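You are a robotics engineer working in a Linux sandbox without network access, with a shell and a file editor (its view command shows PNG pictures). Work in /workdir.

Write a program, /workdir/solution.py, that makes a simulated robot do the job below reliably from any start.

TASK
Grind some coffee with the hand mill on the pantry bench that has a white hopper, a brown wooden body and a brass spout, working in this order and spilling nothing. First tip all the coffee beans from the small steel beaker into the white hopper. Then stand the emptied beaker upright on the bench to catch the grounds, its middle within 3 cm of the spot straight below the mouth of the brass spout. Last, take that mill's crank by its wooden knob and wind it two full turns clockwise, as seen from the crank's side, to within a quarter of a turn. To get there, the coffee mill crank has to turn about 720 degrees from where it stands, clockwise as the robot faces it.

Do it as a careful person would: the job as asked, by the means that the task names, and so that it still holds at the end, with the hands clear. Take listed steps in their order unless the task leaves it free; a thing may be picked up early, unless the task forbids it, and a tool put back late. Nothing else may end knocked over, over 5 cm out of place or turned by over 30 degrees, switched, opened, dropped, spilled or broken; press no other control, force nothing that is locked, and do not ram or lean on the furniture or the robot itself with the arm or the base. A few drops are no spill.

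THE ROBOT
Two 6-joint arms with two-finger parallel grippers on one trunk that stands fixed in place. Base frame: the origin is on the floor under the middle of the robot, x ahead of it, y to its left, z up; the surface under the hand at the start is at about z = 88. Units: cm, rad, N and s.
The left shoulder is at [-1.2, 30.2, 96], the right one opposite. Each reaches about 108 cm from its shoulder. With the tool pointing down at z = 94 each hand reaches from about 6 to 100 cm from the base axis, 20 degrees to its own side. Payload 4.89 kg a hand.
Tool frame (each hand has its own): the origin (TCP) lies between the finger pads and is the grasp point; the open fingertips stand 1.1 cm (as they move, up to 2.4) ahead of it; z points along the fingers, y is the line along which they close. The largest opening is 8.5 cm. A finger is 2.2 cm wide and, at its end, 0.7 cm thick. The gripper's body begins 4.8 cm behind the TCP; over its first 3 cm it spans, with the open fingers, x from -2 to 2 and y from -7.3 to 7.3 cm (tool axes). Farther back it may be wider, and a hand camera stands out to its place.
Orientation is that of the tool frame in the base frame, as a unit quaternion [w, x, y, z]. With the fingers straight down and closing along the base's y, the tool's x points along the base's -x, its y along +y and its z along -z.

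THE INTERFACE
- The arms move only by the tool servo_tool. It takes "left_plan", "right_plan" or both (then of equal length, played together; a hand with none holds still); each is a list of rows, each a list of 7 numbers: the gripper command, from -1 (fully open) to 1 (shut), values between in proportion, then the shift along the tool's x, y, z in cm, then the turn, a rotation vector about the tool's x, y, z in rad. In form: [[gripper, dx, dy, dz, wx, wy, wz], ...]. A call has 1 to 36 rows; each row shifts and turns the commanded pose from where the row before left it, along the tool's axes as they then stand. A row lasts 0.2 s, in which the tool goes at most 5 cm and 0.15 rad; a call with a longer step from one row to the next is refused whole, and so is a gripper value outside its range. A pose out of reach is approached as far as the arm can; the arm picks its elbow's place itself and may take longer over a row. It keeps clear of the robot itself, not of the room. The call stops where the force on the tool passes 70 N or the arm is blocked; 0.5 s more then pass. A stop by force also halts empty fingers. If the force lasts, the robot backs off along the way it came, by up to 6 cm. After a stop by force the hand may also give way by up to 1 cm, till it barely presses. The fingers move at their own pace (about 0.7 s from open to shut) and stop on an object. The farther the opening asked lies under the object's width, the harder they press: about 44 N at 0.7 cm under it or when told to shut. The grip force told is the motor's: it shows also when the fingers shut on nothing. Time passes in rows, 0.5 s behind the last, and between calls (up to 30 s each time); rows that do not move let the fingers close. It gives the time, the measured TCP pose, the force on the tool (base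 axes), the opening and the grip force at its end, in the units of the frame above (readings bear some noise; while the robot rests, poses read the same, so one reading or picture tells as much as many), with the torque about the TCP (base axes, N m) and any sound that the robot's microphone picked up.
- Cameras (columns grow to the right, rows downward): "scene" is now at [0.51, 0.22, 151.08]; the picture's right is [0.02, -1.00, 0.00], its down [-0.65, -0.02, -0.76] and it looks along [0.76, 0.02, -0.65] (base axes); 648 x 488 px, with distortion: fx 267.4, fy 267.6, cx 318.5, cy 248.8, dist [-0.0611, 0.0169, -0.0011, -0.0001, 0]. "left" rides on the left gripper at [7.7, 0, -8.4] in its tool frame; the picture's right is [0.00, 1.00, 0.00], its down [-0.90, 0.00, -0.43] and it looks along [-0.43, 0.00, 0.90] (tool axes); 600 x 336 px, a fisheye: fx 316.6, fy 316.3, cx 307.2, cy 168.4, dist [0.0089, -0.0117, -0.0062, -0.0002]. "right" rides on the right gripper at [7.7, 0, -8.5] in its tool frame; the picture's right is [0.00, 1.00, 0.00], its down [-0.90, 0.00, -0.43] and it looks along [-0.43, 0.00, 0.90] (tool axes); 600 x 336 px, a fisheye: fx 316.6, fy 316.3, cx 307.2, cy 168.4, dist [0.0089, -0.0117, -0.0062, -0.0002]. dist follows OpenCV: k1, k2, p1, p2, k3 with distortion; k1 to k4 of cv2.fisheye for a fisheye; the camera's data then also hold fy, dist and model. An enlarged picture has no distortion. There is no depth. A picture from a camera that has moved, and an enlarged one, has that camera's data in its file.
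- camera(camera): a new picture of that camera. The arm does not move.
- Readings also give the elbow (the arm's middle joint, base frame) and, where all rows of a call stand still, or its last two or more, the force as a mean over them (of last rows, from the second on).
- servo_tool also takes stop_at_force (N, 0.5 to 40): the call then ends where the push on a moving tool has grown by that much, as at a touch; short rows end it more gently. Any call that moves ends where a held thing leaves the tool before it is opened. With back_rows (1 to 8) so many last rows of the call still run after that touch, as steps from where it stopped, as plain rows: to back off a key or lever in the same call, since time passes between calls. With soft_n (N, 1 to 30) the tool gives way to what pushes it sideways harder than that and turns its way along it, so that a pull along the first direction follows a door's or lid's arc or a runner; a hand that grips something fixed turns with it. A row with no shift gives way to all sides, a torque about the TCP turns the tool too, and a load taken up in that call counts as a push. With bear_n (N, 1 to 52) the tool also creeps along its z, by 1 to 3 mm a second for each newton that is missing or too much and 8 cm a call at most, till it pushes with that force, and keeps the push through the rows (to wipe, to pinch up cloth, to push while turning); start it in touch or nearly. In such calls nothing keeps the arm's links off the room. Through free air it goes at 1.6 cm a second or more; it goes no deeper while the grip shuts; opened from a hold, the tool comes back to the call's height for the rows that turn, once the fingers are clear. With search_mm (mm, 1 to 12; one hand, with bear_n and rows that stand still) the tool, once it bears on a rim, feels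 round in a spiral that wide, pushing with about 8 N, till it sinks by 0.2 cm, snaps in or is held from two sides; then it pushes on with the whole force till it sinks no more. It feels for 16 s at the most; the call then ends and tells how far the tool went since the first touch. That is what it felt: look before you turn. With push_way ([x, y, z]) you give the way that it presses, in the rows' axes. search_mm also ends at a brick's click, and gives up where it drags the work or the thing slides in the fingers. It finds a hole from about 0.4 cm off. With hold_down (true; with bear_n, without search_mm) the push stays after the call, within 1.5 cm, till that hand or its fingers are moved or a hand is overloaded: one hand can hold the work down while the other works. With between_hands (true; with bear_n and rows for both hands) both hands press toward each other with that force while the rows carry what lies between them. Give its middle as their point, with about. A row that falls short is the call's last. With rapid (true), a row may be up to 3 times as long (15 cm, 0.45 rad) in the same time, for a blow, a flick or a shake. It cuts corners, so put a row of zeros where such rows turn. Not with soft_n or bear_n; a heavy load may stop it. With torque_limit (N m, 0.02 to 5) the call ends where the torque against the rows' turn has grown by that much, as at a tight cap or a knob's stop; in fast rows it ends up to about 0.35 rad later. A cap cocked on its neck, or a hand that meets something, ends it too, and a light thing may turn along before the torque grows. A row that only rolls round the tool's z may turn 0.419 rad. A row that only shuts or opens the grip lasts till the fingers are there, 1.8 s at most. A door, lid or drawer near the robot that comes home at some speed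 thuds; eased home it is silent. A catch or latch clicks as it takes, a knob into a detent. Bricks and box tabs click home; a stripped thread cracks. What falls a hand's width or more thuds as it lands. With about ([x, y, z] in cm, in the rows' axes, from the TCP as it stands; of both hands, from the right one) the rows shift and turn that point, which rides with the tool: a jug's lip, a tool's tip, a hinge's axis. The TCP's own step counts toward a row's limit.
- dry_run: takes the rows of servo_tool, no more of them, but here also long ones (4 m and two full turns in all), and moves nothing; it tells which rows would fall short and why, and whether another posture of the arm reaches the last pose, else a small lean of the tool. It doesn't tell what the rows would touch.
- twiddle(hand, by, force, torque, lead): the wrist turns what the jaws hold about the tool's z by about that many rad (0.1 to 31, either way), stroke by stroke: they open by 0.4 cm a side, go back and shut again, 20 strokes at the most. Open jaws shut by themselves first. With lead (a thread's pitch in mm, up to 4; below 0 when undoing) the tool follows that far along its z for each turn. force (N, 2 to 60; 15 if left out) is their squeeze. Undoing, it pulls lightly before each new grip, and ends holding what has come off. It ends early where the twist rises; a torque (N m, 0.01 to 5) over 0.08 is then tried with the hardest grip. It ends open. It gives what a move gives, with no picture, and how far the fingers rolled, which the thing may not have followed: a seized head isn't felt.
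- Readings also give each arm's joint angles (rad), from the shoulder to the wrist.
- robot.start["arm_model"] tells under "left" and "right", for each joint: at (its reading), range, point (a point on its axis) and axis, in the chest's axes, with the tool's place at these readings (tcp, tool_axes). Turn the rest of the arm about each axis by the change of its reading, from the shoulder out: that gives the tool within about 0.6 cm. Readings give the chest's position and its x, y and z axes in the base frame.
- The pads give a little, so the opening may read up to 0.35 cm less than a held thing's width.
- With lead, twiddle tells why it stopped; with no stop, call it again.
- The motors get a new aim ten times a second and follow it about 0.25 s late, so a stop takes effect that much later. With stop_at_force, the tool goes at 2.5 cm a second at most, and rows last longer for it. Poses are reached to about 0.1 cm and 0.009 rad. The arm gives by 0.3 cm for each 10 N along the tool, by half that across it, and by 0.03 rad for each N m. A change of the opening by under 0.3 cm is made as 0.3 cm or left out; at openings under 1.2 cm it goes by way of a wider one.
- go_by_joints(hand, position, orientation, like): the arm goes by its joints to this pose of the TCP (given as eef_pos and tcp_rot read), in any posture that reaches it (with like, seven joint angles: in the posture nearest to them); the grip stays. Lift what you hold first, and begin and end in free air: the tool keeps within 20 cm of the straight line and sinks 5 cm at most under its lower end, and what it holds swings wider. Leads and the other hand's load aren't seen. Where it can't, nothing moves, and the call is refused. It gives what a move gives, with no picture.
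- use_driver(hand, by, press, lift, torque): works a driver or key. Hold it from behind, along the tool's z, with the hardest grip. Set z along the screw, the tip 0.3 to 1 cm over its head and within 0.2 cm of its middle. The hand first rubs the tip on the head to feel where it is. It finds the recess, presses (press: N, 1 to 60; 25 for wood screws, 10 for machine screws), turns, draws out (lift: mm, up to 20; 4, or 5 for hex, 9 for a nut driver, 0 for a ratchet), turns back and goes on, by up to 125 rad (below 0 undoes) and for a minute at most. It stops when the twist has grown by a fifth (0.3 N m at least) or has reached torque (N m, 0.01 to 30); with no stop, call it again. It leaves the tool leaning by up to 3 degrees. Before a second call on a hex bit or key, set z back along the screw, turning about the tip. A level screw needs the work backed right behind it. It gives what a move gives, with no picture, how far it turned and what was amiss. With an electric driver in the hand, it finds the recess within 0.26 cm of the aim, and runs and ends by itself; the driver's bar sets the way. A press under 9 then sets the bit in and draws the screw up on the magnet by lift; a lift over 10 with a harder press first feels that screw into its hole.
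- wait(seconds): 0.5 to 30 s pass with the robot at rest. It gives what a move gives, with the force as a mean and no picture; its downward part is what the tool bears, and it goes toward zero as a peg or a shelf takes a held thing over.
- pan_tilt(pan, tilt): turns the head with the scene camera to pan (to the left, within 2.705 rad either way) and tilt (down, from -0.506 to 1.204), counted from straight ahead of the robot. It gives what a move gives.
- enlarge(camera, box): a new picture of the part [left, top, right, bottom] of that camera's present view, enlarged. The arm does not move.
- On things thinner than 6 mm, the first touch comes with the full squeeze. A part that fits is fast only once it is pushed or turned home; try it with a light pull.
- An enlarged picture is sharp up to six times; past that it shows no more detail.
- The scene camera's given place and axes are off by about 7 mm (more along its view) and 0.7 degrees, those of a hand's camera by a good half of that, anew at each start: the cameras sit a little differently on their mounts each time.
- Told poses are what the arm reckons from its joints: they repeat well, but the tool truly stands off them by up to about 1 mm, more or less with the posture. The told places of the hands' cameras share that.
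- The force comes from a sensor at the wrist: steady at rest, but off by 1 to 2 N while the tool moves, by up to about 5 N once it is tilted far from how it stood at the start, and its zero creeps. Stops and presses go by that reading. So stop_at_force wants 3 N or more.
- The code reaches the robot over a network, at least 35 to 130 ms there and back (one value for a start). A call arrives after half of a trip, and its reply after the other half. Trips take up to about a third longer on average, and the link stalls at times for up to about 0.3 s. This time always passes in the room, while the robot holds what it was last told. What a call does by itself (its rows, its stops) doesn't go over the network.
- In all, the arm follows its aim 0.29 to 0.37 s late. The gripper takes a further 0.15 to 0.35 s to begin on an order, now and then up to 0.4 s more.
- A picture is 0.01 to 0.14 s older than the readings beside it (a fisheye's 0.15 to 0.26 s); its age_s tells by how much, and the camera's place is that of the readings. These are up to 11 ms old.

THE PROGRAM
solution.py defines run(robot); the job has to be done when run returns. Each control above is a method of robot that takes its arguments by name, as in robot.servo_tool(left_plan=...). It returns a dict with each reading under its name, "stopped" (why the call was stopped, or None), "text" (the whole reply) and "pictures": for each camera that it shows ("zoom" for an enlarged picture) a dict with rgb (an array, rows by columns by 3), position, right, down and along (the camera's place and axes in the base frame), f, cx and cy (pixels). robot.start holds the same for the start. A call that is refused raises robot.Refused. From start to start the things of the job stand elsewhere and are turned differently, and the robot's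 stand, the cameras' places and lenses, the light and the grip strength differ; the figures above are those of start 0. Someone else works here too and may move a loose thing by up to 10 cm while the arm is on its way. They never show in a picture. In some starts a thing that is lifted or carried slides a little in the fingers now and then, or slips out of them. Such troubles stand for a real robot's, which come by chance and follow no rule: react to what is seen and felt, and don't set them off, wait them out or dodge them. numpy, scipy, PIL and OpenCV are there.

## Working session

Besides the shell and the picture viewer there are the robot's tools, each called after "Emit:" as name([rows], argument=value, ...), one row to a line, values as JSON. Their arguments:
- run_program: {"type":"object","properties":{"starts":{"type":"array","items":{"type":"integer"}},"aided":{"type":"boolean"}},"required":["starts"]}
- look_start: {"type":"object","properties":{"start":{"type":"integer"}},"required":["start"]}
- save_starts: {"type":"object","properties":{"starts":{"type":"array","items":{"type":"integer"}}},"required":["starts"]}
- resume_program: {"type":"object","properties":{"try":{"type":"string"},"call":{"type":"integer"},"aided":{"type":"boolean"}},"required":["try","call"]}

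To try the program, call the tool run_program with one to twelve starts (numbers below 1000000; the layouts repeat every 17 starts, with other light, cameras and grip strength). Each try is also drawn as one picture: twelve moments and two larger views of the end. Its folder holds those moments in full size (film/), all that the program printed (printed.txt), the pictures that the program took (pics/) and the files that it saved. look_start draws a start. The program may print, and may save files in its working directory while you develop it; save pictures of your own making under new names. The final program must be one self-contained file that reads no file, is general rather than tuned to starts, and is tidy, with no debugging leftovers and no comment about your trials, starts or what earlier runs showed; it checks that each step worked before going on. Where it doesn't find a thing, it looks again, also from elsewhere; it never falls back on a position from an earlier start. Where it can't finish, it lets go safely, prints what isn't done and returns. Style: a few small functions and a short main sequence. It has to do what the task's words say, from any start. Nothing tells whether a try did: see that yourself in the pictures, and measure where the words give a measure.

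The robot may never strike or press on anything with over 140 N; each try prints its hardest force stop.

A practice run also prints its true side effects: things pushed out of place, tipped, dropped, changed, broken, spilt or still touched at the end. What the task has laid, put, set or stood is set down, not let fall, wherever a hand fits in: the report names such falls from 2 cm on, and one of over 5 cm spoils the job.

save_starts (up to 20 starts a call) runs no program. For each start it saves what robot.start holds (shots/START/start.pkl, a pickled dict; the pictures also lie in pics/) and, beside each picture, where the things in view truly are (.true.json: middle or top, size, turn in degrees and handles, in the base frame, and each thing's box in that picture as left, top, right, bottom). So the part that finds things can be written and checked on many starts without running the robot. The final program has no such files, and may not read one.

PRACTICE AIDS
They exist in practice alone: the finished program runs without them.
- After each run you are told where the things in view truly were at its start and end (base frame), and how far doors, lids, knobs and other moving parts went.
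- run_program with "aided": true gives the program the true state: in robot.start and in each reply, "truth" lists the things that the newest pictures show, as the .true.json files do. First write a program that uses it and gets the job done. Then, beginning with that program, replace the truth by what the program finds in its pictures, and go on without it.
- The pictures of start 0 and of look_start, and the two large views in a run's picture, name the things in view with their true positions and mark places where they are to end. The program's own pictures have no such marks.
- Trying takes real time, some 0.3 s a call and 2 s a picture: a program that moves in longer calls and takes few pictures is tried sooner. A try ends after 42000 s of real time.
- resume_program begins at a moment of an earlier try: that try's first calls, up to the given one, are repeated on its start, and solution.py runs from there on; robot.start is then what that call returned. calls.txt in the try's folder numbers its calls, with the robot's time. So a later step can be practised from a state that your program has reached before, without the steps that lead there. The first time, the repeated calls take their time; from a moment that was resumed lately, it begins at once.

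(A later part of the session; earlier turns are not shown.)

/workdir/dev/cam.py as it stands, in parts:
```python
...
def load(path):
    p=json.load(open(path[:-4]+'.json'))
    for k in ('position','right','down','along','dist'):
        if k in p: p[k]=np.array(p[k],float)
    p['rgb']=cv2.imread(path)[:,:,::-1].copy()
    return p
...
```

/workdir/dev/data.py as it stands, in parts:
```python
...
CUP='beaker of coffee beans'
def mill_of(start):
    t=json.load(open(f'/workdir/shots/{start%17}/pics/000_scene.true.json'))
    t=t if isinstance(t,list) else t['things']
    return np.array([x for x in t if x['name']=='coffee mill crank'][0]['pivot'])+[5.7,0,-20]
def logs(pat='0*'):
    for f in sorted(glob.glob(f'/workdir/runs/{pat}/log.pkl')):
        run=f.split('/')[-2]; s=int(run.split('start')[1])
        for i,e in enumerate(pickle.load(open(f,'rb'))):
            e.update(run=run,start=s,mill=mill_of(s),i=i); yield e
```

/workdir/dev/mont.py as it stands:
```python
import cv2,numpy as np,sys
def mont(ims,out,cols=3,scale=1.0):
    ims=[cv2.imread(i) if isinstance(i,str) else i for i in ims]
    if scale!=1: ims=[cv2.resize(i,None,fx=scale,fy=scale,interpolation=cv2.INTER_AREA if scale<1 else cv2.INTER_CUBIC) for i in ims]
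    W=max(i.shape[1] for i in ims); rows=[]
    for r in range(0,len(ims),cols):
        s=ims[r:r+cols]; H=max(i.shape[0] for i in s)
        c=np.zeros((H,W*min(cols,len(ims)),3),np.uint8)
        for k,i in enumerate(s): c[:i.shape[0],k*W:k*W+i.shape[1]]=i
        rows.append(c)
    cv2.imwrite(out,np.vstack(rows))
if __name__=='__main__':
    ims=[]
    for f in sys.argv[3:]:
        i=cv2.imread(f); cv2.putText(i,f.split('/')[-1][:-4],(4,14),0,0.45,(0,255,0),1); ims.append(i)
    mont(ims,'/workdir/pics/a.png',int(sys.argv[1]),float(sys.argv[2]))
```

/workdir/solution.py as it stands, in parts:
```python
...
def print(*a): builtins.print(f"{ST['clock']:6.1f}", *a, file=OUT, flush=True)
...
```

```bash
cd /workdir && cat dev/hook.py && cat dev/data.py && cat dev/show.py && ls runs dev && nproc
```

```text
# ======================= practice only =======================
import builtins, inspect, pickle, traceback
np.set_printoptions(precision=2, suppress=True, linewidth=200)
OUT = open("out.txt", "w"); LOGF = open("log2.pkl", "wb"); ST = {"clock": 0}
CUP = "beaker of coffee beans"
def print(*a): builtins.print(f"{ST['clock']:6.1f}", *a, file=OUT, flush=True)
class Proxy:
    def __init__(s, robot): s.r = robot; s.start = robot.start; s.Refused = robot.Refused; ST["clock"] = robot.start["clock"]; ST["truth"] = {t["name"]: t for t in robot.start.get("truth", [])}
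    def __getattr__(s, name):
        def call(**k):
            r = getattr(s.r, name)(**k); ST["clock"] = r.get("clock", ST["clock"]); ST["reply"] = r if "left_eef_pos" in r else ST.get("reply", s.start); q = ST["reply"]
            who = [f.function for f in inspect.stack(0)[1:7] if f.function not in ("look", "send", "follow", "move", "<genexpr>")]
            if r.get("stopped"): print("STOP", who[0], r["stopped"][:90], np.array(r["left_eef_pos"]), np.array(r["right_eef_pos"]))
            if name in ("camera", "enlarge"):
                ST["truth"] = {t["name"]: t for t in r.get("truth", [])}; cam = "zoom" if name == "enlarge" else k["camera"]; h = "right" if cam == "right" else "left"
                pickle.dump(dict(tag=who[0], who=who, cam=cam, pic=r["pictures"][cam], truth=ST["truth"], clock=ST["clock"], p=np.array(q[h + "_eef_pos"]),
                                 R=Rotation.from_quat(np.roll(q[h + "_tcp_rot"], -1)).as_matrix(), opening=q[h + "_opening"]), LOGF); LOGF.flush()
            return r
        return call
def kind(b): return "none" if b is None else ("U" if b[5] > .9 else "D" if b[5] < -.9 else "L%d" % np.degrees(np.arctan2(b[4], b[3]))) + " " + str(middle_of(b))
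def wrapf(name, show):
    f = globals()[name]
    def g(*a, **k):
        r = f(*a, **k); t = show(r, *a)
        if t: print(name, inspect.stack(0)[1].function, t)
        return r
    globals()[name] = g
def tcup(): t = ST["truth"].get(CUP); return "" if t is None else f"| true {t['centre']} tilt {t['tilt']} yaw {t['yaw']}"
wrapf("see_beaker", lambda r, v, *a: f"{kind(r)} {0 if r is None else beaker_score(v, r[None, None], .27)[0]:.2f} {tcup()}")
wrapf("see_mill", lambda r, *a: None)
wrapf("plan", lambda r, *a: f"level {r[1].level} upright {r[1].upright} z {r[1].grasp[1][:, 2]}")
wrapf("see_in_hand", lambda r, arm: f"{r - HELD} " + ("" if CUP not in ST["truth"] else f"err {middle_of(r) - (ST['truth'][CUP]['centre'] - arm.pose()[0]) @ arm.pose()[1]}"))
wrapf("look_at_crank", lambda r, *a: f"{r[0]} {np.degrees(r[1]):.0f} | true {[ST['truth'].get('coffee mill crank', {}).get(k) for k in ('pivot', 'now')]}")
_ws = wind_strokes
def wind_strokes(arm, *a):
    F = []
    for x in _ws(arm, *a): F.append(int(np.linalg.norm(arm.read("ft_force")))); yield x
    print("crank forces", F)
_run = run
def run(robot):
    try: _run(Proxy(robot))
    except Exception: print(traceback.format_exc())
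    print("end")
import pickle,glob,json,numpy as np,sys
sys.path.insert(0,'/workdir/dev')
CUP='beaker of coffee beans'
def mill_of(start):
    t=json.load(open(f'/workdir/shots/{start%17}/pics/000_scene.true.json'))
    t=t if isinstance(t,list) else t['things']
    return np.array([x for x in t if x['name']=='coffee mill crank'][0]['pivot'])+[5.7,0,-20]
def logs(pat='0*'):
    for f in sorted(glob.glob(f'/workdir/runs/{pat}/log.pkl')):
        run=f.split('/')[-2]; s=int(run.split('start')[1])
        for i,e in enumerate(pickle.load(open(f,'rb'))):
            e.update(run=run,start=s,mill=mill_of(s),i=i); yield e
import pickle,sys,cv2,numpy as np
sys.path.insert(0,'/workdir/dev')
from mont import mont
def entries(run,tags):
    L=pickle.load(open(f'/workdir/runs/{run}/log.pkl','rb'))
    return [e for e in L if e['tag'] in tags]
def img(e,label=''):
    i=e['pic']['rgb'][:,:,::-1].copy(); cv2.putText(i,label+e['tag'],(4,14),0,.5,(0,255,0),1); return i
if __name__=='__main__':
    ims=[]
    for a in sys.argv[3:]:
        run,tags=a.split(':')
        for t in tags.split(','):
            t,_,k=t.partition('#'); es=entries(run,[t])
            if es: ims.append(img(es[int(k or 0)],run+' '))
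    mont(ims,'/workdir/pics/a.png',int(sys.argv[1]),float(sys.argv[2]))
dev:
aided1.py
aided2.py
aided3.py
an1.py
an2.py
base.py
cam.py
data.py
hook.py
kin.py
main.py
mont.py
see.py
show.py
t1.py
t2.py
t3.py
t4.py
t5.py

runs:
002_start0
003_start0
004_start3
005_start3
006_start3
007_start3
008_start3
009_start10
009_start5
010_start0
010_start1
010_start11
010_start12
010_start13
010_start2
010_start3
010_start4
010_start6
010_start7
010_start8
010_start9
011_start0
011_start3
011_start8
011_start9
012_start0
012_start3
012_start8
012_start9
013_start1
013_start3
014_start1
014_start3
2
```

```bash
cd /workdir && sed -n 308,335p dev/main.py; cat runs/014_start3/out.txt | cut -c1-220; cat runs/014_start1/out.txt | cut -c1-220; cat dev/mont.py
```

```text
    def grip(self, jaws):
        self.jaws, self.holding = jaws, False
        self.send("servo_tool", **{f"{self.side}_plan": [[jaws, 0, 0, 0, 0, 0, 0]]})

    def close_on(self, width):
        self.grip(SHUT)
        if abs(self.read("opening") - width) > 0.6:
            raise Mishap(f"the {self.side} hand missed its hold")
        self.holding = float(self.read("opening"))


# ---------------------------------------------------------------- planning

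Site = namedtuple("Site", "mill overview")
Route = namedtuple("Route", "hover high near grasp lifted carried level upright")


def hover_pose(arm, mill):
    """A pose in free air before the mill, where the arm may change its posture."""
    position = np.array([max(mill[0] - 26, 45), mill[1] + 14, BENCH + 44])
    return position, facing(arm.bearing(position) + 0.15, PITCH)


def resting(held, axes, place):
    """Where the tool is when the beaker that it holds rests on a place of the bench."""
    shift = -axes @ middle_of(held)
    shift[2] = -(beaker_points(held) @ axes[2]).min()
   7.6 see_beaker run U [57.37  6.99 92.25] 1.29 | true [56.2, 7.1, 92.3] tilt 0 yaw -138.0
   7.6 plan approach level True upright True z [ 0.81 -0.55 -0.21]
  15.3 see_beaker approach U [56.99  6.49 92.25] 1.00 | true [56.2, 7.1, 92.3] tilt 0 yaw -138.0
  15.3 plan approach level True upright True z [ 0.8  -0.56 -0.21]
  22.5 see_in_hand pick_up [ 0.12 -0.03  0.22 -0.   -0.   -0.02] err [ 0.16 -0.    0.67]
  33.1 see_in_hand pour [ 0.16 -0.03  0.25 -0.   -0.   -0.01] err [ 0.2  -0.07  0.55]
  39.4 see_in_hand pour [ 0.38 -0.    0.13 -0.    0.   -0.01] err [ 0.15 -0.03  0.53]
  43.2 see_in_hand pour [ 0.31  0.03  0.12 -0.   -0.   -0.02] err [0.13 0.02 0.65]
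  47.3 see_in_hand pour [ 0.31  0.03  0.12 -0.01 -0.   -0.02] err [0.06 0.08 0.68]
  67.5 STOP pour stopped in row 21 (left hand): the held thing left the tool; the commanded pose is now the [ 59.13   2.27 131.42] [ 32.04 -41.99 140.03]
  67.5 Trying again: the left hand lost its hold
  72.6 see_beaker find_beaker L-70 [63.5  -6.02 91.15] 0.81 | true [63.7, -6.0, 91.2] tilt 87 yaw -155.0
  72.6 plan approach level False upright False z [ 0.07 -0.2  -0.98]
  83.6 see_beaker approach L-77 [64.   -4.65 91.15] 0.85 | true [63.7, -6.0, 91.2] tilt 87 yaw -155.0
  83.6 plan approach level False upright False z [ 0.05 -0.2  -0.98]
  89.9 see_beaker approach L-78 [64.12 -4.78 91.15] 0.77 | true [63.7, -6.0, 91.2] tilt 87 yaw -155.0
  89.9 plan approach level False upright False z [ 0.04 -0.2  -0.98]
 105.9 STOP set_down stopped in row 8 (left hand): the force on the tool changed by as much as was asked; the c [58.83  0.3  90.74] [ 32.03 -41.99 140.03]
 113.4 plan approach level False upright False z [ 0.04 -0.2  -0.98]
 119.2 see_beaker approach L94 [59.74 -1.86 91.15] 0.94 | true [59.5, -2.7, 91.2] tilt 87 yaw -163.0
 119.2 plan approach level False upright True z [ 0.02 -0.21 -0.98]
 126.4 see_in_hand pick_up [ 0.16 -0.4   0.47  0.02  0.    0.09] err [ 0.74 -0.11 -0.23]
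 135.9 STOP pick_up stopped in row 21 (left hand): the held thing left the tool; the commanded pose is now the [ 55.07   3.89 131.94] [ 32.02 -41.99 140.03]
 135.9 Trying again: the left hand lost its hold
 142.6 see_beaker find_beaker L101 [56.12 16.63 91.15] 0.80 | true [56.9, 16.5, 91.2] tilt 87 yaw -172.0
 142.6 plan approach level False upright True z [ 0.07 -0.19 -0.98]
 153.9 see_beaker approach L87 [56.74 17.39 91.15] 1.19 | true [56.9, 16.5, 91.2] tilt 87 yaw -172.0
 153.9 plan approach level False upright True z [-0.04 -0.2  -0.98]
 161.3 see_beaker approach L87 [57.24 17.4  91.15] 0.95 | true [56.9, 16.5, 91.2] tilt 87 yaw -172.0
 161.3 plan approach level False upright True z [-0.04 -0.2  -0.98]
 168.4 see_in_hand pick_up [ 0.03  0.63  0.41 -0.01 -0.   -0.02] err [ 0.61 -0.51  0.19]
 179.5 STOP pick_up stopped in row 10 (left hand): the held thing left the tool; the commanded pose is now the [ 57.46   1.92 110.42] [ 32.04 -41.99 140.03]
 179.5 Trying again: the left hand lost its hold
 192.8 see_beaker find_beaker L153 [60.73  4.76 91.15] 0.74 | true [59.1, 4.7, 91.2] tilt 87 yaw -24.0
 192.8 plan approach level False upright True z [ 0.19 -0.09 -0.98]
 203.5 see_beaker approach L90 [58.1   5.64 91.15] 0.97 | true [59.1, 4.7, 91.2] tilt 87 yaw -24.0
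 203.5 plan approach level False upright True z [ 0.   -0.21 -0.98]
 216.3 see_beaker approach L79 [59.23  5.66 91.15] 1.20 | true [59.1, 4.7, 91.2] tilt 87 yaw -24.0
 216.3 plan approach level False upright True z [-0.04 -0.2  -0.98]
 222.9 see_beaker approach L79 [59.25  5.24 91.15] 1.23 | true [59.1, 4.7, 91.2] tilt 87 yaw -24.0
 222.9 plan approach level False upright True z [-0.04 -0.2  -0.98]
 229.9 see_in_hand pick_up [-0.44  0.12  0.66 -0.03  0.   -0.11] err [0.13 0.16 0.84]
 240.7 Trying again: a move was refused: it found no way there; nothing moved
 254.9 STOP set_down stopped in row 8 (left hand): the force on the tool changed by as much as was asked; the c [59.41  0.42 90.69] [ 32.03 -41.99 140.03]
 269.9 see_beaker find_beaker L-97 [58.61 -1.3  91.15] 0.84 | true [59.0, -1.6, 91.1] tilt 87 yaw -24.0
 269.9 plan approach level False upright True z [ 0.06  0.2  -0.98]
 281.1 see_beaker approach L-91 [59.11 -2.19 91.15] 0.81 | true [59.0, -1.6, 91.1] tilt 87 yaw -24.0
 281.1 plan approach level False upright False z [-0.   -0.21 -0.98]
 296.2 see_beaker approach L78 [59.13 -0.59 91.15] 1.18 | true [59.0, -1.6, 91.1] tilt 87 yaw -24.0
 296.2 plan approach level False upright True z [-0.04 -0.2  -0.98]
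 302.7 see_beaker approach L78 [59.27 -0.58 91.15] 1.18 | true [59.0, -1.6, 91.1] tilt 87 yaw -24.0
 302.7 plan approach level False upright True z [-0.04 -0.2  -0.98]
 309.8 see_in_hand pick_up [-0.87  0.09  0.9  -0.03 -0.   -0.1 ] err [0.15 0.09 0.83]
 319.4 STOP pick_up stopped in row 21 (left hand): the held thing left the tool; the commanded pose is now the [ 55.19   3.98 132.03] [ 32.03 -41.99 140.03]
 319.4 Trying again: the left hand lost its hold
 325.8 see_beaker find_beaker L-130 [ 51.11 -13.52  91.15] 1.17 | true [49.9, -13.5, 91.2] tilt 87 yaw 140.0
 325.8 plan approach level False upright True z [ 0.14  0.16 -0.98]
 338.1 see_beaker approach L-129 [ 49.59 -13.67  91.15] 1.18 | true [49.9, -13.5, 91.2] tilt 87 yaw 140.0
 338.1 plan approach level False upright True z [ 0.13  0.16 -0.98]
 345.1 see_in_hand pick_up [-0.31 -0.06  0.63 -0.01  0.   -0.05] err [0.03 0.09 0.6 ]
 356.0 STOP pick_up stopped in row 15 (left hand): the held thing left the tool; the commanded pose is now the [ 55.89   2.61 123.67] [ 32.04 -41.99 140.03]
 356.0 Trying again: the left hand lost its hold
 363.5 see_beaker find_beaker L-113 [54.11 -7.41 91.15] 0.92 | true [52.9, -7.4, 91.2] tilt 87 yaw 155.0
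 363.5 plan approach level False upright True z [ 0.08  0.19 -0.98]
 375.0 see_beaker approach L-113 [52.71 -7.69 91.15] 1.26 | true [52.9, -7.4, 91.2] tilt 87 yaw 155.0
 375.0 plan approach level False upright True z [ 0.08  0.19 -0.98]
 382.0 see_in_hand pick_up [-0.35 -0.03  0.62 -0.01  0.   -0.05] err [0.02 0.08 0.57]
 393.5 Trying again: a move was refused: it found no way there; nothing moved
 394.9 Not done: the left hand fell short of its aim
 394.9 end
   8.4 see_beaker run U [47.25 27.89 92.25] 1.01 | true [47.8, 27.0, 92.3] tilt 0 yaw -36.0
   8.4 plan approach level True upright True z [ 0.96  0.19 -0.21]
  16.7 see_beaker approach U [47.5  27.14 92.25] 0.92 | true [47.8, 27.0, 92.3] tilt 0 yaw -36.0
  16.7 plan approach level True upright True z [ 0.96  0.17 -0.21]
  24.1 see_in_hand pick_up [ 0.16  0.   -0.03  0.   -0.    0.  ] err [-0.05 -0.21 -0.23]
  37.2 see_in_hand pour [ 0.16 -0.25  0.09 -0.   -0.   -0.01] err [ 0.07 -0.21 -0.12]
  42.9 see_in_hand pour [ 0.19 -0.25  0.12  0.   -0.    0.01] err [ 0.08 -0.19 -0.18]
  46.8 see_in_hand pour [ 0.22 -0.28  0.09 -0.   -0.   -0.  ] err [ 0.09 -0.29 -0.19]
  50.9 see_in_hand pour [ 0.22 -0.34  0.12 -0.    0.   -0.01] err [ 0.13 -0.44 -0.17]
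  71.7 see_in_hand holds_beans [ 0.16 -0.22  0.03 -0.01  0.   -0.02] err [ 0.09 -0.19 -0.15]
  71.7 plan stand_under_spout level True upright True z [ 0.88 -0.43 -0.21]
  71.7 see_in_hand stand_under_spout [ 0.16 -0.22  0.03 -0.01  0.   -0.02] err [ 0.09 -0.19 -0.15]
  77.8 see_in_hand stand_under_spout [ 0.19 -0.25  0.   -0.    0.   -0.02] err [ 0.09 -0.23 -0.24]
  82.3 see_in_hand stand_under_spout [ 0.16 -0.22  0.06 -0.01  0.   -0.03] err [ 0.04 -0.17 -0.03]
  85.8 STOP set_down stopped in row 8 (left hand): the force on the tool changed by as much as was asked; the c [75.27  7.67 93.72] [ 31.98 -42.1  139.98]
  90.2 see_beaker stand_under_spout L173 [84.44  6.6  91.15] 0.74 | true [74.9, 7.9, 92.3] tilt 0 yaw -72.0
  96.5 Not done: the hand can't get at the beaker
  96.5 end
import cv2,numpy as np,sys
def mont(ims,out,cols=3,scale=1.0):
    ims=[cv2.imread(i) if isinstance(i,str) else i for i in ims]
    if scale!=1: ims=[cv2.resize(i,None,fx=scale,fy=scale,interpolation=cv2.INTER_AREA if scale<1 else cv2.INTER_CUBIC) for i in ims]
    W=max(i.shape[1] for i in ims); rows=[]
    for r in range(0,len(ims),cols):
        s=ims[r:r+cols]; H=max(i.shape[0] for i in s)
        c=np.zeros((H,W*min(cols,len(ims)),3),np.uint8)
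        for k,i in enumerate(s): c[:i.shape[0],k*W:k*W+i.shape[1]]=i
        rows.append(c)
    cv2.imwrite(out,np.vstack(rows))
if __name__=='__main__':
    ims=[]
    for f in sys.argv[3:]:
        i=cv2.imread(f); cv2.putText(i,f.split('/')[-1][:-4],(4,14),0,0.45,(0,255,0),1); ims.append(i)
    mont(ims,'/workdir/pics/a.png',int(sys.argv[1]),float(sys.argv[2]))
```

```bash
cd /workdir && cat dev/t3.py; cat dev/t2.py; cat dev/t5.py; cat runs/014_start3/calls.txt | cut -c1-200 | head -130
```

```text
import sys,time; sys.path.insert(0,'dev')
from data import *; from see import *; from t2 import allfits,desc
np.set_printoptions(precision=2,suppress=True,linewidth=200)
R={}
for e in logs('01[012]*'):
    t=e['truth'].get(CUP)
    if not t: continue
    c=np.array(t['centre']); tag=e['tag']
    if tag in('near','staged','placed'):
        v=View(e['pic']); r=allfits(v,np.array([c[0]+1.3,c[1]-1.2,88]),(8,8)); ok=r[0][1][5]>.9
        R.setdefault(tag+str(round(np.degrees(np.arcsin(-e['R'][2,2])),-1)),[]).append([ok,r[0][0],r[1][0],*(r[0][1][:2]-c[:2])])
    if tag in('at','held','up','roll30','roll75','roll100','roll120','emptied','low','spot'):
        v=View(e['pic']); T=e['R']; pitch=np.radians(12); ax=T@[np.cos(pitch),0,-np.sin(pitch)]
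        g=np.r_[e['p']+2.9*ax,ax]
        if abs(T[2,2])>.9: continue
        ways=[np.r_[.6*T[:,0],0,0,0],np.r_[.3*T[:,1],0,0,0],np.r_[.6*T[:,2],0,0,0],np.r_[0,0,0,.08*T[:,2]]]
        sc,p=fit(lambda p,w:mouth_score(v,p,w*.5),g,ways,[4,1,3,2]); a=unit(p[3:])
        R.setdefault(tag,[]).append([sc,*(T.T@(p[:3]-4.25*a-c)),np.degrees(np.arccos(a[2]))-t['tilt']])
for k,r in R.items(): r=np.array(r,float); print(k,len(r),'mean',r.mean(0),'min',r.min(0),'max',r.max(0))
import sys,time; sys.path.insert(0,'dev')
from data import *; from see import *
np.set_printoptions(precision=2,suppress=True,linewidth=200)
def allfits(v,mid,n):
    return sorted(((fit(lambda p,w:beaker_score(v,p,w),g,ways,(list(n)+[0])[:len(ways)])) for g,ways in postures(mid)),key=lambda r:-r[0])
def desc(r,t):
    c=r[1][:3]-4.25*unit(r[1][3:]); a=r[1][3:]
    return f"{r[0]:.2f} {'U' if a[2]>.9 else 'D' if a[2]<-.9 else 'L%4d'%np.degrees(np.arctan2(a[1],a[0]))} {(c-t['centre'])[:2]}"
if __name__=='__main__':
  for e in logs('01[02]*'):
    if e['tag'] in('lost3','end') or e['tag']=='scene' and e['run'][:3]=='010':
        t=e['truth'].get(CUP)
        if not t: continue
        v=View(e['pic']); t0=time.time(); R=allfits(v,e['mill']+[-14,10,0],(27,35))
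        far=[r for r in R if np.linalg.norm(r[1][:2]-4.25*r[1][3:5]-t['centre'][:2])>7]
        G=grid(np.arange(35,105),np.arange(-45,45),[88.]); G=G[np.linalg.norm(G-e['mill'],axis=1)>6]
        print(e['run'],e['tag'],t['tilt'],'|',desc(R[0],t),'|',desc(R[1],t),'| far',desc(far[0],t) if far else '',round(time.time()-t0,1),'mill2 %.2f'%mill_score(v,G[:,None],.4).max())
import sys; sys.path.insert(0,'dev')
from t4 import *
for s in map(int,sys.argv[1:]):
    arm,site=setup(s); print('start',s,site.mill)
    for y in range(28,-17,-4):
        row=''
        for x in range(-34,7,4):
            p=site.mill+[x,y,0]; ps=[g for g,w in postures(p)]; out=''
            for g in ps[:2]+ps[2::4]:
                if strikes(beaker_points(g)+[0,0,.5],site.mill+[0,0,0]): out+='#'; continue
                i=info(arm,site,g); out+='X' if i=='NONE' else '+' if i[1]=='+' else '.'
            row+=out+' '
        print(f'{y:3d}',row,flush=True)
1 3.3 s servo_tool
2 7.6 s go_by_joints
3 7.7 s camera
4 10.2 s go_by_joints
5 12.9 s servo_tool
6 15.3 s servo_tool
7 15.3 s camera
8 16.7 s servo_tool
9 22.5 s servo_tool
10 22.6 s camera
11 24.7 s servo_tool
12 26.2 s servo_tool
13 28.4 s servo_tool
14 33.1 s servo_tool
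15 33.1 s camera
16 39.4 s servo_tool
17 39.4 s camera
18 43.2 s servo_tool
19 43.3 s camera
20 47.3 s servo_tool
21 47.4 s camera
22 53.4 s servo_tool
23 57.3 s servo_tool
24 62.7 s servo_tool
25 67.5 s servo_tool
26 69.6 s servo_tool
27 71.4 s go_by_joints
28 72.6 s pan_tilt
29 72.6 s camera
30 72.7 s enlarge
31 78.3 s go_by_joints
32 81.2 s servo_tool
33 83.6 s servo_tool
34 83.6 s camera
35 86.4 s servo_tool
36 87.5 s servo_tool
37 89.9 s servo_tool
38 89.9 s camera
39 91.3 s servo_tool
40 96.9 s servo_tool
41 99.3 s servo_tool
42 100.8 s servo_tool
43 102.6 s servo_tool
44 103.7 s servo_tool
45 105.9 s servo_tool
46 107.3 s servo_tool
47 109.2 s servo_tool
48 113.4 s servo_tool
49 114.3 s go_by_joints
50 116.9 s servo_tool
51 119.2 s servo_tool
52 119.3 s camera
53 120.9 s servo_tool
54 126.4 s servo_tool
55 126.5 s camera
56 128.8 s servo_tool
57 130.3 s servo_tool
58 131.3 s servo_tool
59 135.9 s servo_tool
60 137.9 s servo_tool
61 141.6 s go_by_joints
62 142.6 s pan_tilt
63 142.7 s camera
64 142.7 s enlarge
65 148.2 s go_by_joints
66 151.5 s servo_tool
67 153.9 s servo_tool
68 153.9 s camera
69 156.7 s servo_tool
70 158.9 s servo_tool
71 161.3 s servo_tool
72 161.3 s camera
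73 162.8 s servo_tool
74 168.4 s servo_tool
75 168.4 s camera
76 170.9 s servo_tool
77 172.5 s servo_tool
78 176.9 s servo_tool
79 179.5 s servo_tool
80 181.6 s servo_tool
81 184.4 s servo_tool
82 185.5 s servo_tool
83 188.1 s servo_tool
84 191.7 s go_by_joints
85 192.8 s pan_tilt
86 192.8 s camera
87 192.9 s enlarge
88 198.7 s go_by_joints
89 201.2 s servo_tool
90 203.5 s servo_tool
91 203.6 s camera
92 206.4 s servo_tool
93 209.0 s servo_tool
94 211.2 s go_by_joints
95 214.0 s servo_tool
96 216.3 s servo_tool
97 216.4 s camera
98 219.2 s servo_tool
99 220.6 s servo_tool
100 222.9 s servo_tool
101 223.0 s camera
102 224.3 s servo_tool
103 229.9 s servo_tool
104 230.0 s camera
105 232.3 s servo_tool
106 233.8 s servo_tool
107 235.8 s servo_tool
108 240.7 s servo_tool
109 242.5 s servo_tool
110 250.4 s servo_tool
111 252.8 s servo_tool
112 254.9 s servo_tool
113 256.5 s servo_tool
114 257.4 s servo_tool
115 260.1 s servo_tool
116 262.7 s servo_tool
117 265.2 s servo_tool
118 268.9 s go_by_joints
119 269.9 s pan_tilt
120 269.9 s camera
121 270.0 s enlarge
122 276.1 s go_by_joints
123 278.8 s servo_tool
124 281.1 s servo_tool
125 281.2 s camera
126 284.0 s servo_tool
127 286.8 s servo_tool
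128 291.1 s go_by_joints
129 293.8 s servo_tool
130 296.2 s servo_tool
```

```bash
cd /workdir && cp dev/main.py solution.py && python3 -c "
import pickle,numpy as np
s=pickle.load(open('shots/0/start.pkl','rb'))
m=s['arm_model']['left']
print(m.keys() if isinstance(m,dict) else type(m))
import pprint; pprint.pprint(m,width=200)
"; cat dev/kin.py; cat dev/t4.py
```

```text
dict_keys(['at', 'range', 'point', 'axis', 'slides', 'tcp', 'tool_axes'])
{'at': [0.54576, 0.37961, 0.0, 0.15725, 0.53704, 1.57097, 0.54611],
 'axis': [[0.0, 0.0, -1.0], [0.519, 0.8547, 0.0], [0.0, 0.0, 0.0], [0.519, 0.8547, 0.0], [-0.519, -0.8547, 0.0], [0.8547, -0.519, 0.0002], [-0.0003, 0.0, 1.0]],
 'point': [[6.0, 42.0, 0.0], [-1.16, 30.2, 0.0], [-1.16, 30.2, 0.0], [19.1, 33.23, 39.47], [36.24, 22.82, 73.16], [29.65, 11.96, 73.16], [38.2, 6.77, 63.16]],
 'range': [[-2.96706, 2.96706], [-1.65806, 1.95477], [0.0, 0.0], [0.03491, 2.86234], [-1.15192, 4.76475], [-2.96706, 2.96706], [-3.05433, 3.05433]],
 'slides': [False, False, False, False, False, False, False],
 'tcp': [38.2, 6.77, 48.96],
 'tool_axes': [[-1.0, -0.0003, -0.0003], [-0.0003, 1.0, 0.0], [0.0003, 0.0, -1.0]]}
import numpy as np, pickle
from scipy.spatial.transform import Rotation as Rot
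UP=np.array([0,0,1.])
SIDE={'left':1,'right':-1}
def tool(yaw,pitch):
    z=np.array([np.cos(yaw)*np.cos(pitch),np.sin(yaw)*np.cos(pitch),-np.sin(pitch)])
    y=np.array([np.sin(yaw),-np.cos(yaw),0])
    return np.stack([np.cross(y,z),y,z],1)
def ik(hand,p,R,flip=True):
    s=SIDE[hand]; base=np.array([6,42.*s,96]); W=p-24.2*R[:,2]; v=W-base
    rho=np.hypot(*v[:2])
    if rho<13.5: return None
    az=np.arctan2(v[1],v[0])+s*np.arcsin(13.4/rho)
    d=np.array([np.cos(az),np.sin(az),0]); j=np.cross(UP,d); inner=-s*j
    d5=np.cross(R[:,2],j); d5/=np.linalg.norm(d5)   # forward for tool down
    if flip: d5=-d5
    W1=W-10*d5; r=(W1-base)@d; h=W1[2]-96; L=np.hypot(r,h)
    c=(L*L-42.5**2-39.2**2)/(2*42.5*39.2)
    if abs(c)>1: return None
    q4=np.arccos(c); q2=np.arctan2(r,h)-np.arctan2(39.2*np.sin(q4),42.5+39.2*np.cos(q4))
    q5=q2+q4-np.arctan2(-d5[2],d5@d)
    q5=(q5+1.3)%(2*np.pi)-1.3
    q6=np.arccos(R[:,2]@inner)*(-1 if flip else 1)
    q7=-s*np.arctan2(np.cross(-d5,R[:,0])@R[:,2],-d5@R[:,0])
    E=base+42.5*(np.sin(q2)*d+np.cos(q2)*UP)
    W1f=W1-12.7*inner
    caps={'base':(base-10*UP,base+2*UP,6),'sh':(base+3.8*inner,base+15.8*inner,6),'upper':(base+13.8*inner,E+13.8*inner,5),
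      'elbow':(E+2.7*inner,E+14.7*inner,5.8),'fore':(E+.7*inner,W1f,3.8),'w1':(W1f-2*inner,W1,4),'w2':(W1-d5,W+d5,4),
      'w3':(W-2*R[:,2],W+14*R[:,2],4),'cam':(p+R@[7.7,0,-9],p+R@[5,0,-11],2.5),'link':(p+R@[0,-5.3,-6.3],p+R@[0,5.3,-6.3],2.2)}
    return np.array([-s*az,q2,0,q4,q5,q6,q7]),caps
RANGE=np.array([[-2.96706, 2.96706], [-1.65806, 1.95477], [-1, 1], [0.03491, 2.86234], [-1.15192, 4.76475], [-2.96706, 2.96706], [-3.05433, 3.05433]])
def segd(a,b,c,d):
    t=np.linspace(0,1,25)[:,None]; P=a+(b-a)*t; u=d-c
    k=np.clip((P-c)@u/max(u@u,1e-9),0,1)[:,None]
    return np.linalg.norm(P-c-k*u,axis=1).min()
def selfclear(caps):
    out=[]
    mast=(np.array([-8,0,80.]),np.array([-6,0,155.]),4)
    for a in ('w1','w2','w3','cam','link'):
        for b in ('base','sh','upper')+(('fore',) if a in('cam','link','w3') else ()):
            out.append((segd(*caps[a][:2],*caps[b][:2])-caps[a][2]-caps[b][2],a+'-'+b))
    for a in caps: out.append((segd(*caps[a][:2],*mast[:2])-caps[a][2]-4,a+'-mast'))
    return min(out)
def room(m):
    o=np.array([m[0],m[1],88.]); A=lambda *v:o+np.array(v,float)
    return {'hop':(A(0,0,27),A(0,0,28),6),'body':(A(0,0,5),A(0,0,20),7),'knob':(A(-14.3,0,11.5),A(-9,0,11.5),1.3),'arm':(A(-8,0,11.5),A(-8,0,20),1.5),
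     'spout':(A(0,12.7,14),A(0,12.7,16.5),1.4),'dish':(A(-28,40,0),A(-28,47,0),4.5),'funnel':(A(-29,60,0),A(-29,60,11),2),'jar':(A(-30,-30,0),A(-30,-62,0),5),'jar2':(A(-30,-30,10),A(-30,-62,10),5),
     'press':(A(6,50,0),A(6,50,50),5),'scale':(A(3,-46,0),A(3,-46,20),13)}
def roomclear(caps,m):
    out=[]
    for a,(p,q,r) in caps.items():
        if a in('base','sh'): continue
        for b,(c,d,r2) in room(m).items(): out.append((segd(p,q,c,d)-r-r2,a+'-'+b))
        if a!='upper': out.append((min(p[2],q[2])-r-88,a+'-bench'))
        out.append((m[0]+19.5-max(p[0],q[0])-r,a+'-wall'))
    return min(out)
def fk(model,q):
    R=np.eye(3); t=np.zeros(3)
    for a,pt,ax,qq in zip(model['at'],model['point'],model['axis'],q):
        r=Rot.from_rotvec(np.array(ax)*(qq-a)).as_matrix(); t=t+R@(np.array(pt)-r@pt); R=R@r
    return R@model['tcp']+t+[0,0,96],R@np.array(model['tool_axes']).T
if __name__=='__main__':
    np.set_printoptions(precision=2,suppress=True,linewidth=200)
    d=pickle.load(open('../shots/0/start.pkl','rb'))
    for h in SIDE:
        for fl in (True,False):
            R=tool(.3,.3)@Rot.from_rotvec([0,0,.4]).as_matrix()
            q,c=ik(h,np.array([50,3,100.]),R,fl); p,R2=fk(d['arm_model'][h],q); print(h,fl,q,p,np.abs(R-R2).max())
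    for h in SIDE:
        print(h)
        for x in range(24,72,6):
            row=''
            for y in range(42,-30,-6):
                ok=[]
                for yaw in range(-100,101,10):
                    good=True
                    for back in (0,8):
                        R=tool(np.radians(yaw),np.radians(15))
                        r=ik(h,np.array([x,y,93.5])-back*R[:,2],R)
                        if r is None or (r[0]<RANGE[:,0]+.05).any() or (r[0]>RANGE[:,1]-.05).any() or abs(np.sin(r[0][5]))<.4 or selfclear(r[1])[0]<3 or min(r[1]['w1'][0][2],r[1]['w1'][1][2])<100: good=False
                    if good: ok.append(yaw)
                row+=(f'{ok[0]:4d}:{ok[-1]:<4d}' if ok else '    -    ')+'|'
            print(x,row)
import sys,time; sys.path.insert(0,'dev')
from data import *; import main as M; from main import *
np.set_printoptions(precision=2,suppress=True,linewidth=200)
class Rb: pass
def setup(s):
    r=Rb(); r.start=pickle.load(open(f'shots/{s}/start.pkl','rb')); m=mill_of(s)
    return Arm(r,'left'),Site(m,aligned(View(r.start['pictures']['scene']),m))
def info(arm,site,b):
    try: held,r=plan(arm,site,b)
    except Unfinished: return 'NONE'
    z=r.grasp[1][:,2]; y=r.grasp[1][:,1]; yaw=np.arctan2(y[0],-y[1])
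    return f"{'L' if r.level else 'T'}{'+' if r.upright else '-'} dyaw {np.degrees(wrap(yaw-arm.bearing(b))):4.0f} crowd {crowding(r.grasp[0]+HAND@r.grasp[1].T,site.overview):.1f}"
if __name__=='__main__':
  for s in range(17):
    arm,site=setup(s); t=time.time(); b=see_beaker(site.overview,site.mill+FREE_PLACE,32)
    T=json.load(open(f'shots/{s}/pics/000_scene.true.json')); T=T if isinstance(T,list) else T['things']; c=[x for x in T if x['name']==CUP][0]['centre']
    yaw=arm.bearing(site.mill)
    pit=next((p for p in np.arange(25,-16,-5) if all(arm.joints(*pour_pose(site.mill,HELD,facing(yaw,np.radians(p),r)),True) for r in np.radians([30,60,90,120]))),None)
    print(s,(middle_of(b)-c)[:2],info(arm,site,b),'| free',info(arm,site,np.r_[site.mill+FREE_PLACE+HEIGHT*UP,UP]),'| spot',info(arm,site,np.r_[site.mill+UNDER_SPOUT+HEIGHT*UP,UP]),'| pitch',pit,round(time.time()-t,1))
  print(arm.joints(np.array([52,32,140.]),facing(-.2,.35),True))
```

```bash
cd /workdir && cat >> dev/data.py <<'EOF'
def logs2(pat='0*'):
    for f in sorted(glob.glob(f'/workdir/runs/{pat}/log2.pkl')):
        run=f.split('/')[-2]; s=int(run.split('start')[1]); h=open(f,'rb'); i=0
        while True:
            try: e=pickle.load(h)
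            except Exception: break
            e.update(run=run,start=s,mill=mill_of(s),i=i); i+=1; yield e
EOF
python3 -c "
import sys; sys.path.insert(0,'dev')
from data import *; from mont import mont; import cv2
L=list(logs2('014_start3'))
for e in L: print(e['i'],e['tag'],e['cam'],end=' | ')
print(L[9]['truth'][CUP])
print([ (k,v.get('centre'),v.get('size')) for k,v in L[7]['truth'].items()])
ims=[]
for e in [L[i] for i in (8,9,11,12,14,15,19,20)]+list(logs2('014_start1'))[-1:]:
    i=cv2.resize(e['pic']['rgb'][:,:,::-1],None,fx=600/e['pic']['rgb'].shape[1],fy=600/e['pic']['rgb'].shape[1]).copy(); cv2.putText(i,str(e['i'])+e['tag'],(4,14),0,.5,(0,255,0),1); ims.append(i)
mont(ims,'pics/a.png',3,1)
"
```

```text
0 run left | 1 approach left | 2 see_in_hand left | 3 see_in_hand left | 4 see_in_hand left | 5 see_in_hand left | 6 see_in_hand left | 7 views_of_bench scene | 8 views_of_bench zoom | 9 approach left | 10 approach left | 11 approach left | 12 see_in_hand left | 13 views_of_bench scene | 14 views_of_bench zoom | 15 approach left | 16 approach left | 17 see_in_hand left | 18 views_of_bench scene | 19 views_of_bench zoom | 20 approach left | 21 approach left | 22 approach left | 23 see_in_hand left | 24 views_of_bench scene | 25 views_of_bench zoom | 26 approach left | 27 approach left | 28 approach left | 29 see_in_hand left | 30 views_of_bench scene | 31 views_of_bench zoom | 32 approach left | 33 see_in_hand left | 34 views_of_bench scene | 35 views_of_bench zoom | 36 approach left | 37 see_in_hand left | {'name': 'beaker of coffee beans', 'centre': [63.7, -6.0, 91.2], 'size': [6.8, 6.6, 8.5], 'yaw': -155.0, 'tilt': 87, 'foot_top_z': [86.8, 95.6]}
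[('beaker of coffee beans', [63.7, -6.0, 91.2], [6.8, 6.6, 8.5]), ('coffee mill', [80.0, -5.8, 104.0], [19.9, 13.0, 32.0]), ('coffee mill spout', None, [11.0, 12.0]), ('coffee mill crank', [69.3, -10.0, 102.2], None), ('burger press lever', [86.0, 35.1, 123.0], None), ('lid', [50.0, -40.0, 100.4], [6.8, 6.8, 1.5])]
```

View /workdir/pics/a.png

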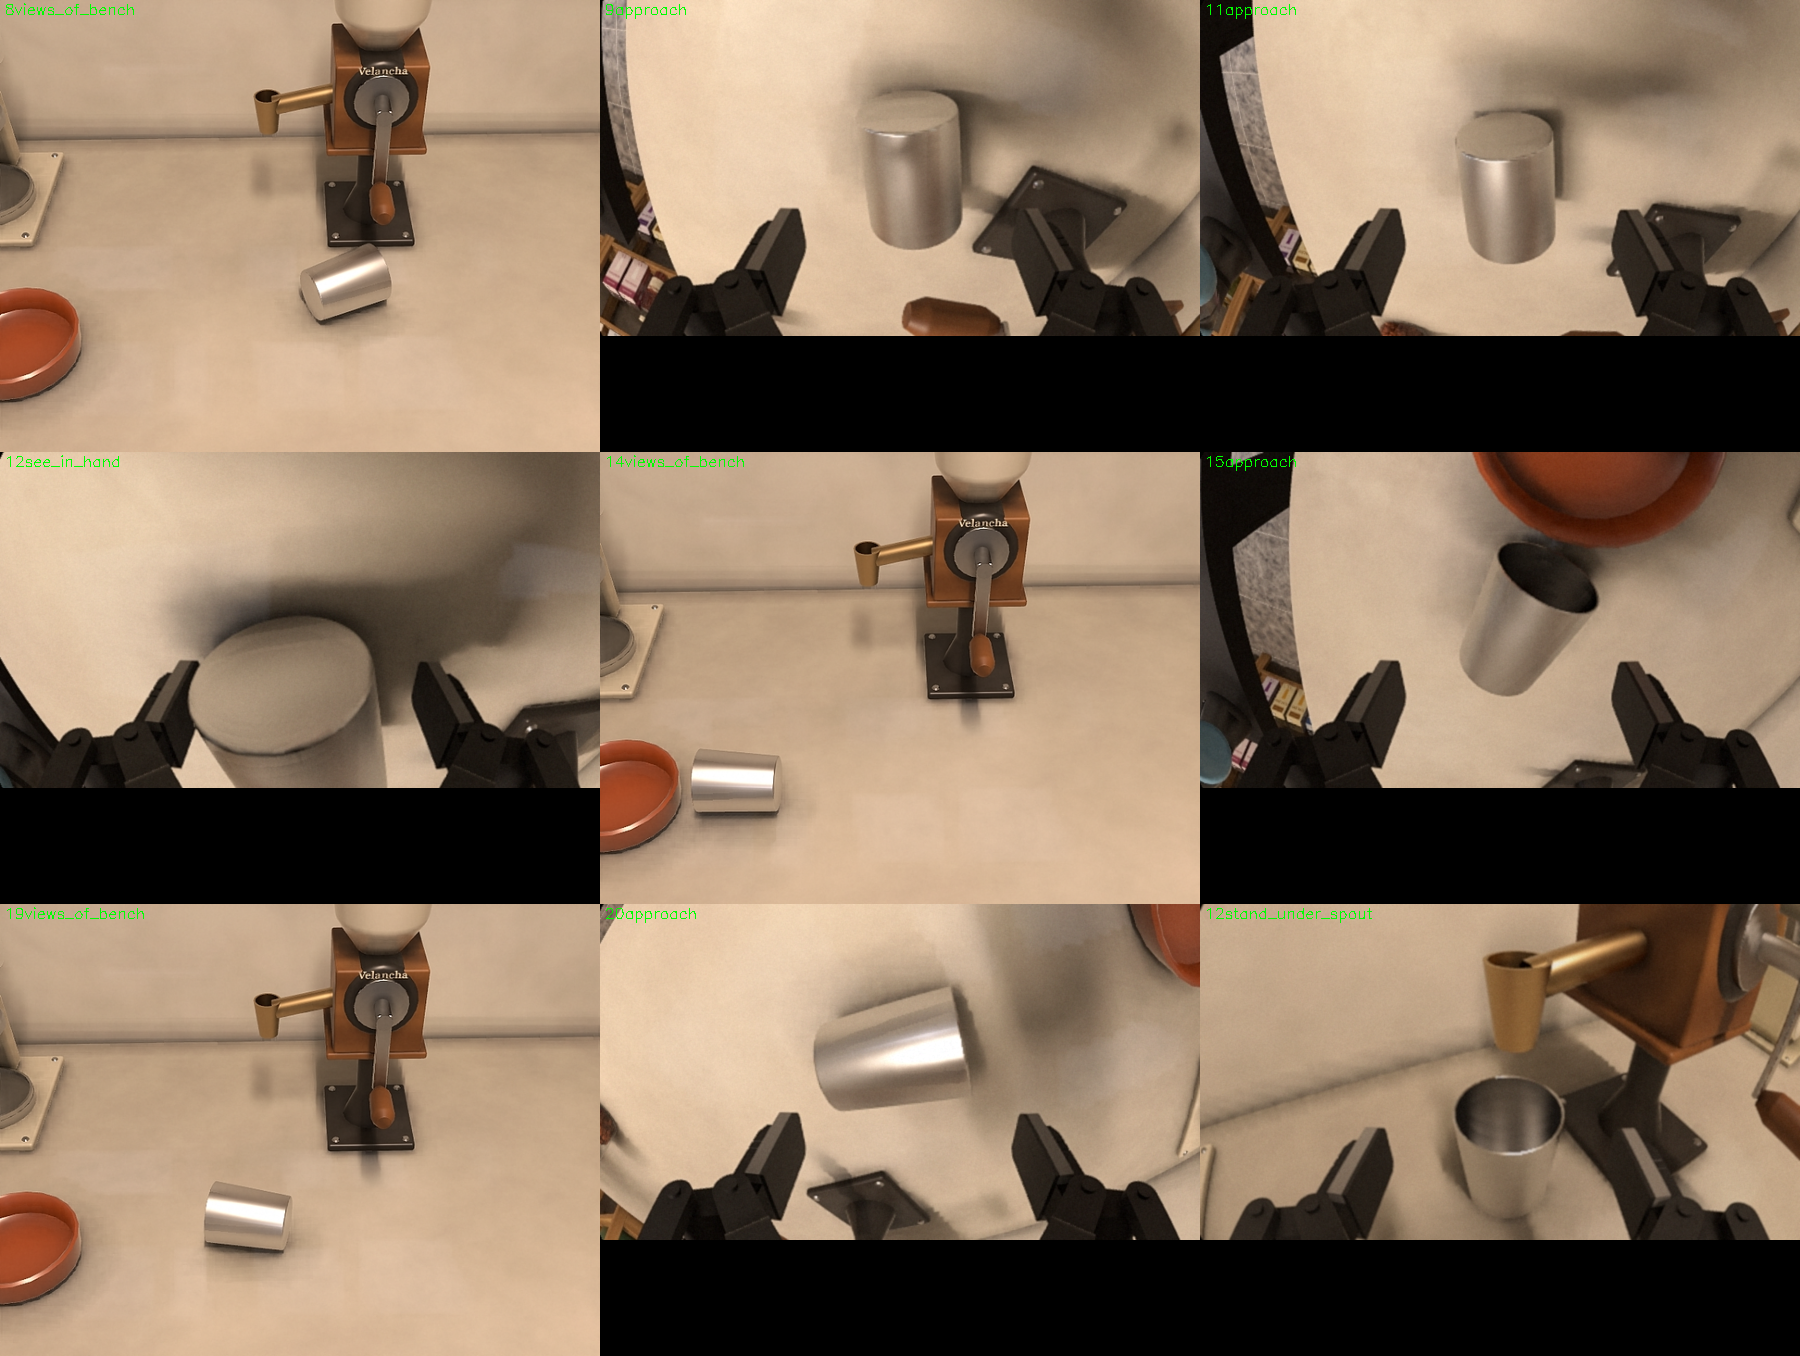

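```bash
cd /workdir && ls runs/012_start0; for d in runs/01[0-3]_*; do f=$d/out.txt; [ -f $f ] || f=$d/printed.txt; if grep -q -i -E "left the tool|lost" $f; then echo "== $d"; grep -i -E "left the tool|lost" $f | cut -c1-200 | head -5; fi; done; python3 -c "
import sys; sys.path.insert(0,'dev')
from data import *
np.set_printoptions(precision=1,suppress=True)
prev=None
for e in logs('01[012]*'):
    if e['tag'].startswith('lost'):
        t=e['truth'].get(CUP); print(e['run'],e['tag'],prev['tag'],np.array(e['p'])-e['mill'] if 'p' in e else '',None if t is None else (np.array(t['centre'])-e['mill'],t['tilt']))
    prev=e
"
```

```text
calls.txt
film
film.png
log.pkl
out.txt
pics
printed.txt
solution.py
== runs/010_start0
STOP 86.8 [50.39 -1.21 95.58] stopped in row 21 (left hand): the held thing left the tool; the commanded pose is now the measured one
LOST t 86.8 [50.39 -1.21 95.58] F [-2.3 -1.1  0.2] M [-0.04  0.08  0.18] open 1.37 7.9
== runs/010_start11
STOP 156.7 [ 62.22  -7.27 100.63] stopped in row 33 (right hand): the held thing left the tool; the commanded pose is now the measured one
not done Lost()
== runs/010_start13
STOP 156.2 [ 57.05 -18.29 110.  ] stopped in row 15 (right hand): the held thing left the tool; the commanded pose is now the measured one
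not done Lost()
== runs/010_start2
STOP 179.5 [ 67.1   -7.33 115.18] stopped in row 4 (right hand): the held thing left the tool; the commanded pose is now the measured one
not done Lost()
== runs/010_start3
STOP 67.2 [80.21  2.64 94.36] stopped in row 14 (left hand): the held thing left the tool; the commanded pose is now the measured one
LOST t 67.2 [80.21  2.64 94.36] F [-3.6  2.   0.3] M [-0.08  0.09  0.05] open 4.99 22.5
== runs/010_start6
STOP 161.9 [ 62.06  -7.15 103.46] stopped in row 25 (right hand): the held thing left the tool; the commanded pose is now the measured one
not done Lost()
== runs/010_start7
STOP 155.0 [ 57.08 -11.9   99.9 ] stopped in row 34 (right hand): the held thing left the tool; the commanded pose is now the measured one
not done Lost()
== runs/010_start8
STOP 64.3 [63.18  5.81 95.49] stopped in row 21 (left hand): the held thing left the tool; the commanded pose is now the measured one
LOST t 64.3 [63.18  5.81 95.49] F [ 1.9 -1.1  2.5] M [0.24 0.38 0.01] open 2.0 1.9
== runs/010_start9
STOP 63.0 [53.34 10.82 96.42] stopped in row 19 (left hand): the held thing left the tool; the commanded pose is now the measured one
LOST t 63.0 [53.34 10.82 96.42] F [-0.6 -1.3  0.8] M [0.07 0.11 0.21] open 1.32 1.8
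== runs/011_start8
STOP 26.4 [ 63.09   5.83 127.79] stopped in row 18 (left hand): the held thing left the tool; the commanded pose is now the measured one
LOST t 26.4 [ 63.09   5.83 127.79] F [ 2.7 -1.   1. ] M [ 0.13  0.22 -0.11] open 6.31 0.1
== runs/011_start9
STOP 26.1 [ 53.31  10.87 115.95] stopped in row 11 (left hand): the held thing left the tool; the commanded pose is now the measured one
LOST t 26.1 [ 53.31  10.87 115.95] F [-0.6 -0.9 -0.1] M [ 0.   -0.01  0.14] open 6.31 0.0
== runs/012_start0
STOP 86.2 [ 50.54  -0.99 102.63] stopped in row 15 (left hand): the held thing left the tool; the commanded pose is now the measured one
LOST t 86.2 [ 50.54  -0.99 102.63] F [-2.3 -1.1 -0.1] M [-0.06 -0.05  0.26] open 0.85 1.4
== runs/012_start3
STOP 59.7 [ 63.68   1.62 124.12] stopped in row 5 (left hand): the held thing left the tool; the commanded pose is now the measured one
LOST t 59.7 [ 63.68   1.62 124.12] F [-3.2  1.8  0.1] M [-0.07  0.01  0.02] open 1.52 0.3
== runs/012_start8
STOP 63.0 [ 63.17   5.66 104.63] stopped in row 14 (left hand): the held thing left the tool; the commanded pose is now the measured one
LOST t 63.0 [ 63.17   5.66 104.63] F [ 2.4 -0.6  1.8] M [ 0.17  0.26 -0.11] open 1.52 0.0
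010_start0 lost emptied [-14.6  13.8   7.6] (array([-10.9,  14.5,   5.7]), 50)
010_start0 lost2 lost [-18.6  16.8  27. ] (array([-13.3,  19.5,   3.2]), 87)
010_start0 lost3 lost2 [-12.9  46.9  46.8] (array([-13.3,  19.5,   3.2]), 87)
010_start3 lost low [ 0.2 12.6  6.4] (array([ 0.4, 12.3, 11.4]), 16)
010_start3 lost2 lost [-3.8 15.7 27.1] (array([-7.2, 23.1,  3.2]), 87)
010_start3 lost3 lost2 [-28.   41.9  47. ] (array([-7.2, 23.1,  3.2]), 87)
010_start8 lost emptied [-16.8  10.8   7.5] (array([-13.7,  12.2,   5.1]), 41)
010_start8 lost2 lost [-20.9  13.7  27.1] (array([-18.4,  14.9,   3.2]), 87)
010_start8 lost3 lost2 [-28.1  36.9  47. ] (array([-18.4,  14.9,   3.2]), 87)
010_start9 lost emptied [-16.7  10.8   8.4] (array([-8.7, 13.1,  3.2]), 87)
010_start9 lost2 lost [-20.6  13.8  27. ] (array([-8.8, 16.6,  3.2]), 87)
010_start9 lost3 lost2 [-18.   32.   46.9] (array([-8.8, 16.6,  3.2]), 87)
011_start8 lost front [-16.9  10.8  39.8] (array([-9.5, 14.8,  3.2]), 87)
011_start8 lost2 lost [-20.9  13.8  39.8] (array([-9.5, 14.8,  3.2]), 87)
011_start8 lost3 lost2 [-28.   37.   47.1] (array([-9.5, 14.8,  3.2]), 87)
011_start9 lost front [-16.7  10.9  28. ] (array([-13.2,  13.5,   4.3]), 0)
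011_start9 lost2 lost [-20.8  13.8  27.9] (array([-13.2,  13.5,   4.3]), 0)
011_start9 lost3 lost2 [-17.9  32.   47.1] (array([-13.2,  13.5,   4.3]), 0)
012_start0 lost emptied [-14.5  14.   14.6] (array([-7.1, 11.2,  3.2]), 87)
012_start0 lost2 lost [-18.4  17.1  27. ] (array([-7.1, 11.2,  3.2]), 87)
012_start0 lost3 lost2 [-13.1  47.   47. ] (array([-7.1, 11.2,  3.2]), 87)
012_start3 lost emptied [-16.3  11.6  36.1] (array([-14.6,  10. ,   4.3]), 0)
012_start3 lost2 lost [-20.3  14.6  36.2] (array([-14.6,  10. ,   4.3]), 0)
012_start3 lost3 lost2 [-27.9  42.   47. ] (array([-14.6,  10. ,   4.3]), 0)
012_start8 lost emptied [-16.8  10.7  16.6] (array([-15.7,   1.4,   3.2]), 87)
012_start8 lost2 lost [-20.8  13.6  27. ] (array([-15.7,   1.4,   3.2]), 87)
012_start8 lost3 lost2 [-28.   37.   47.1] (array([-15.7,   1.4,   3.2]), 87)
```

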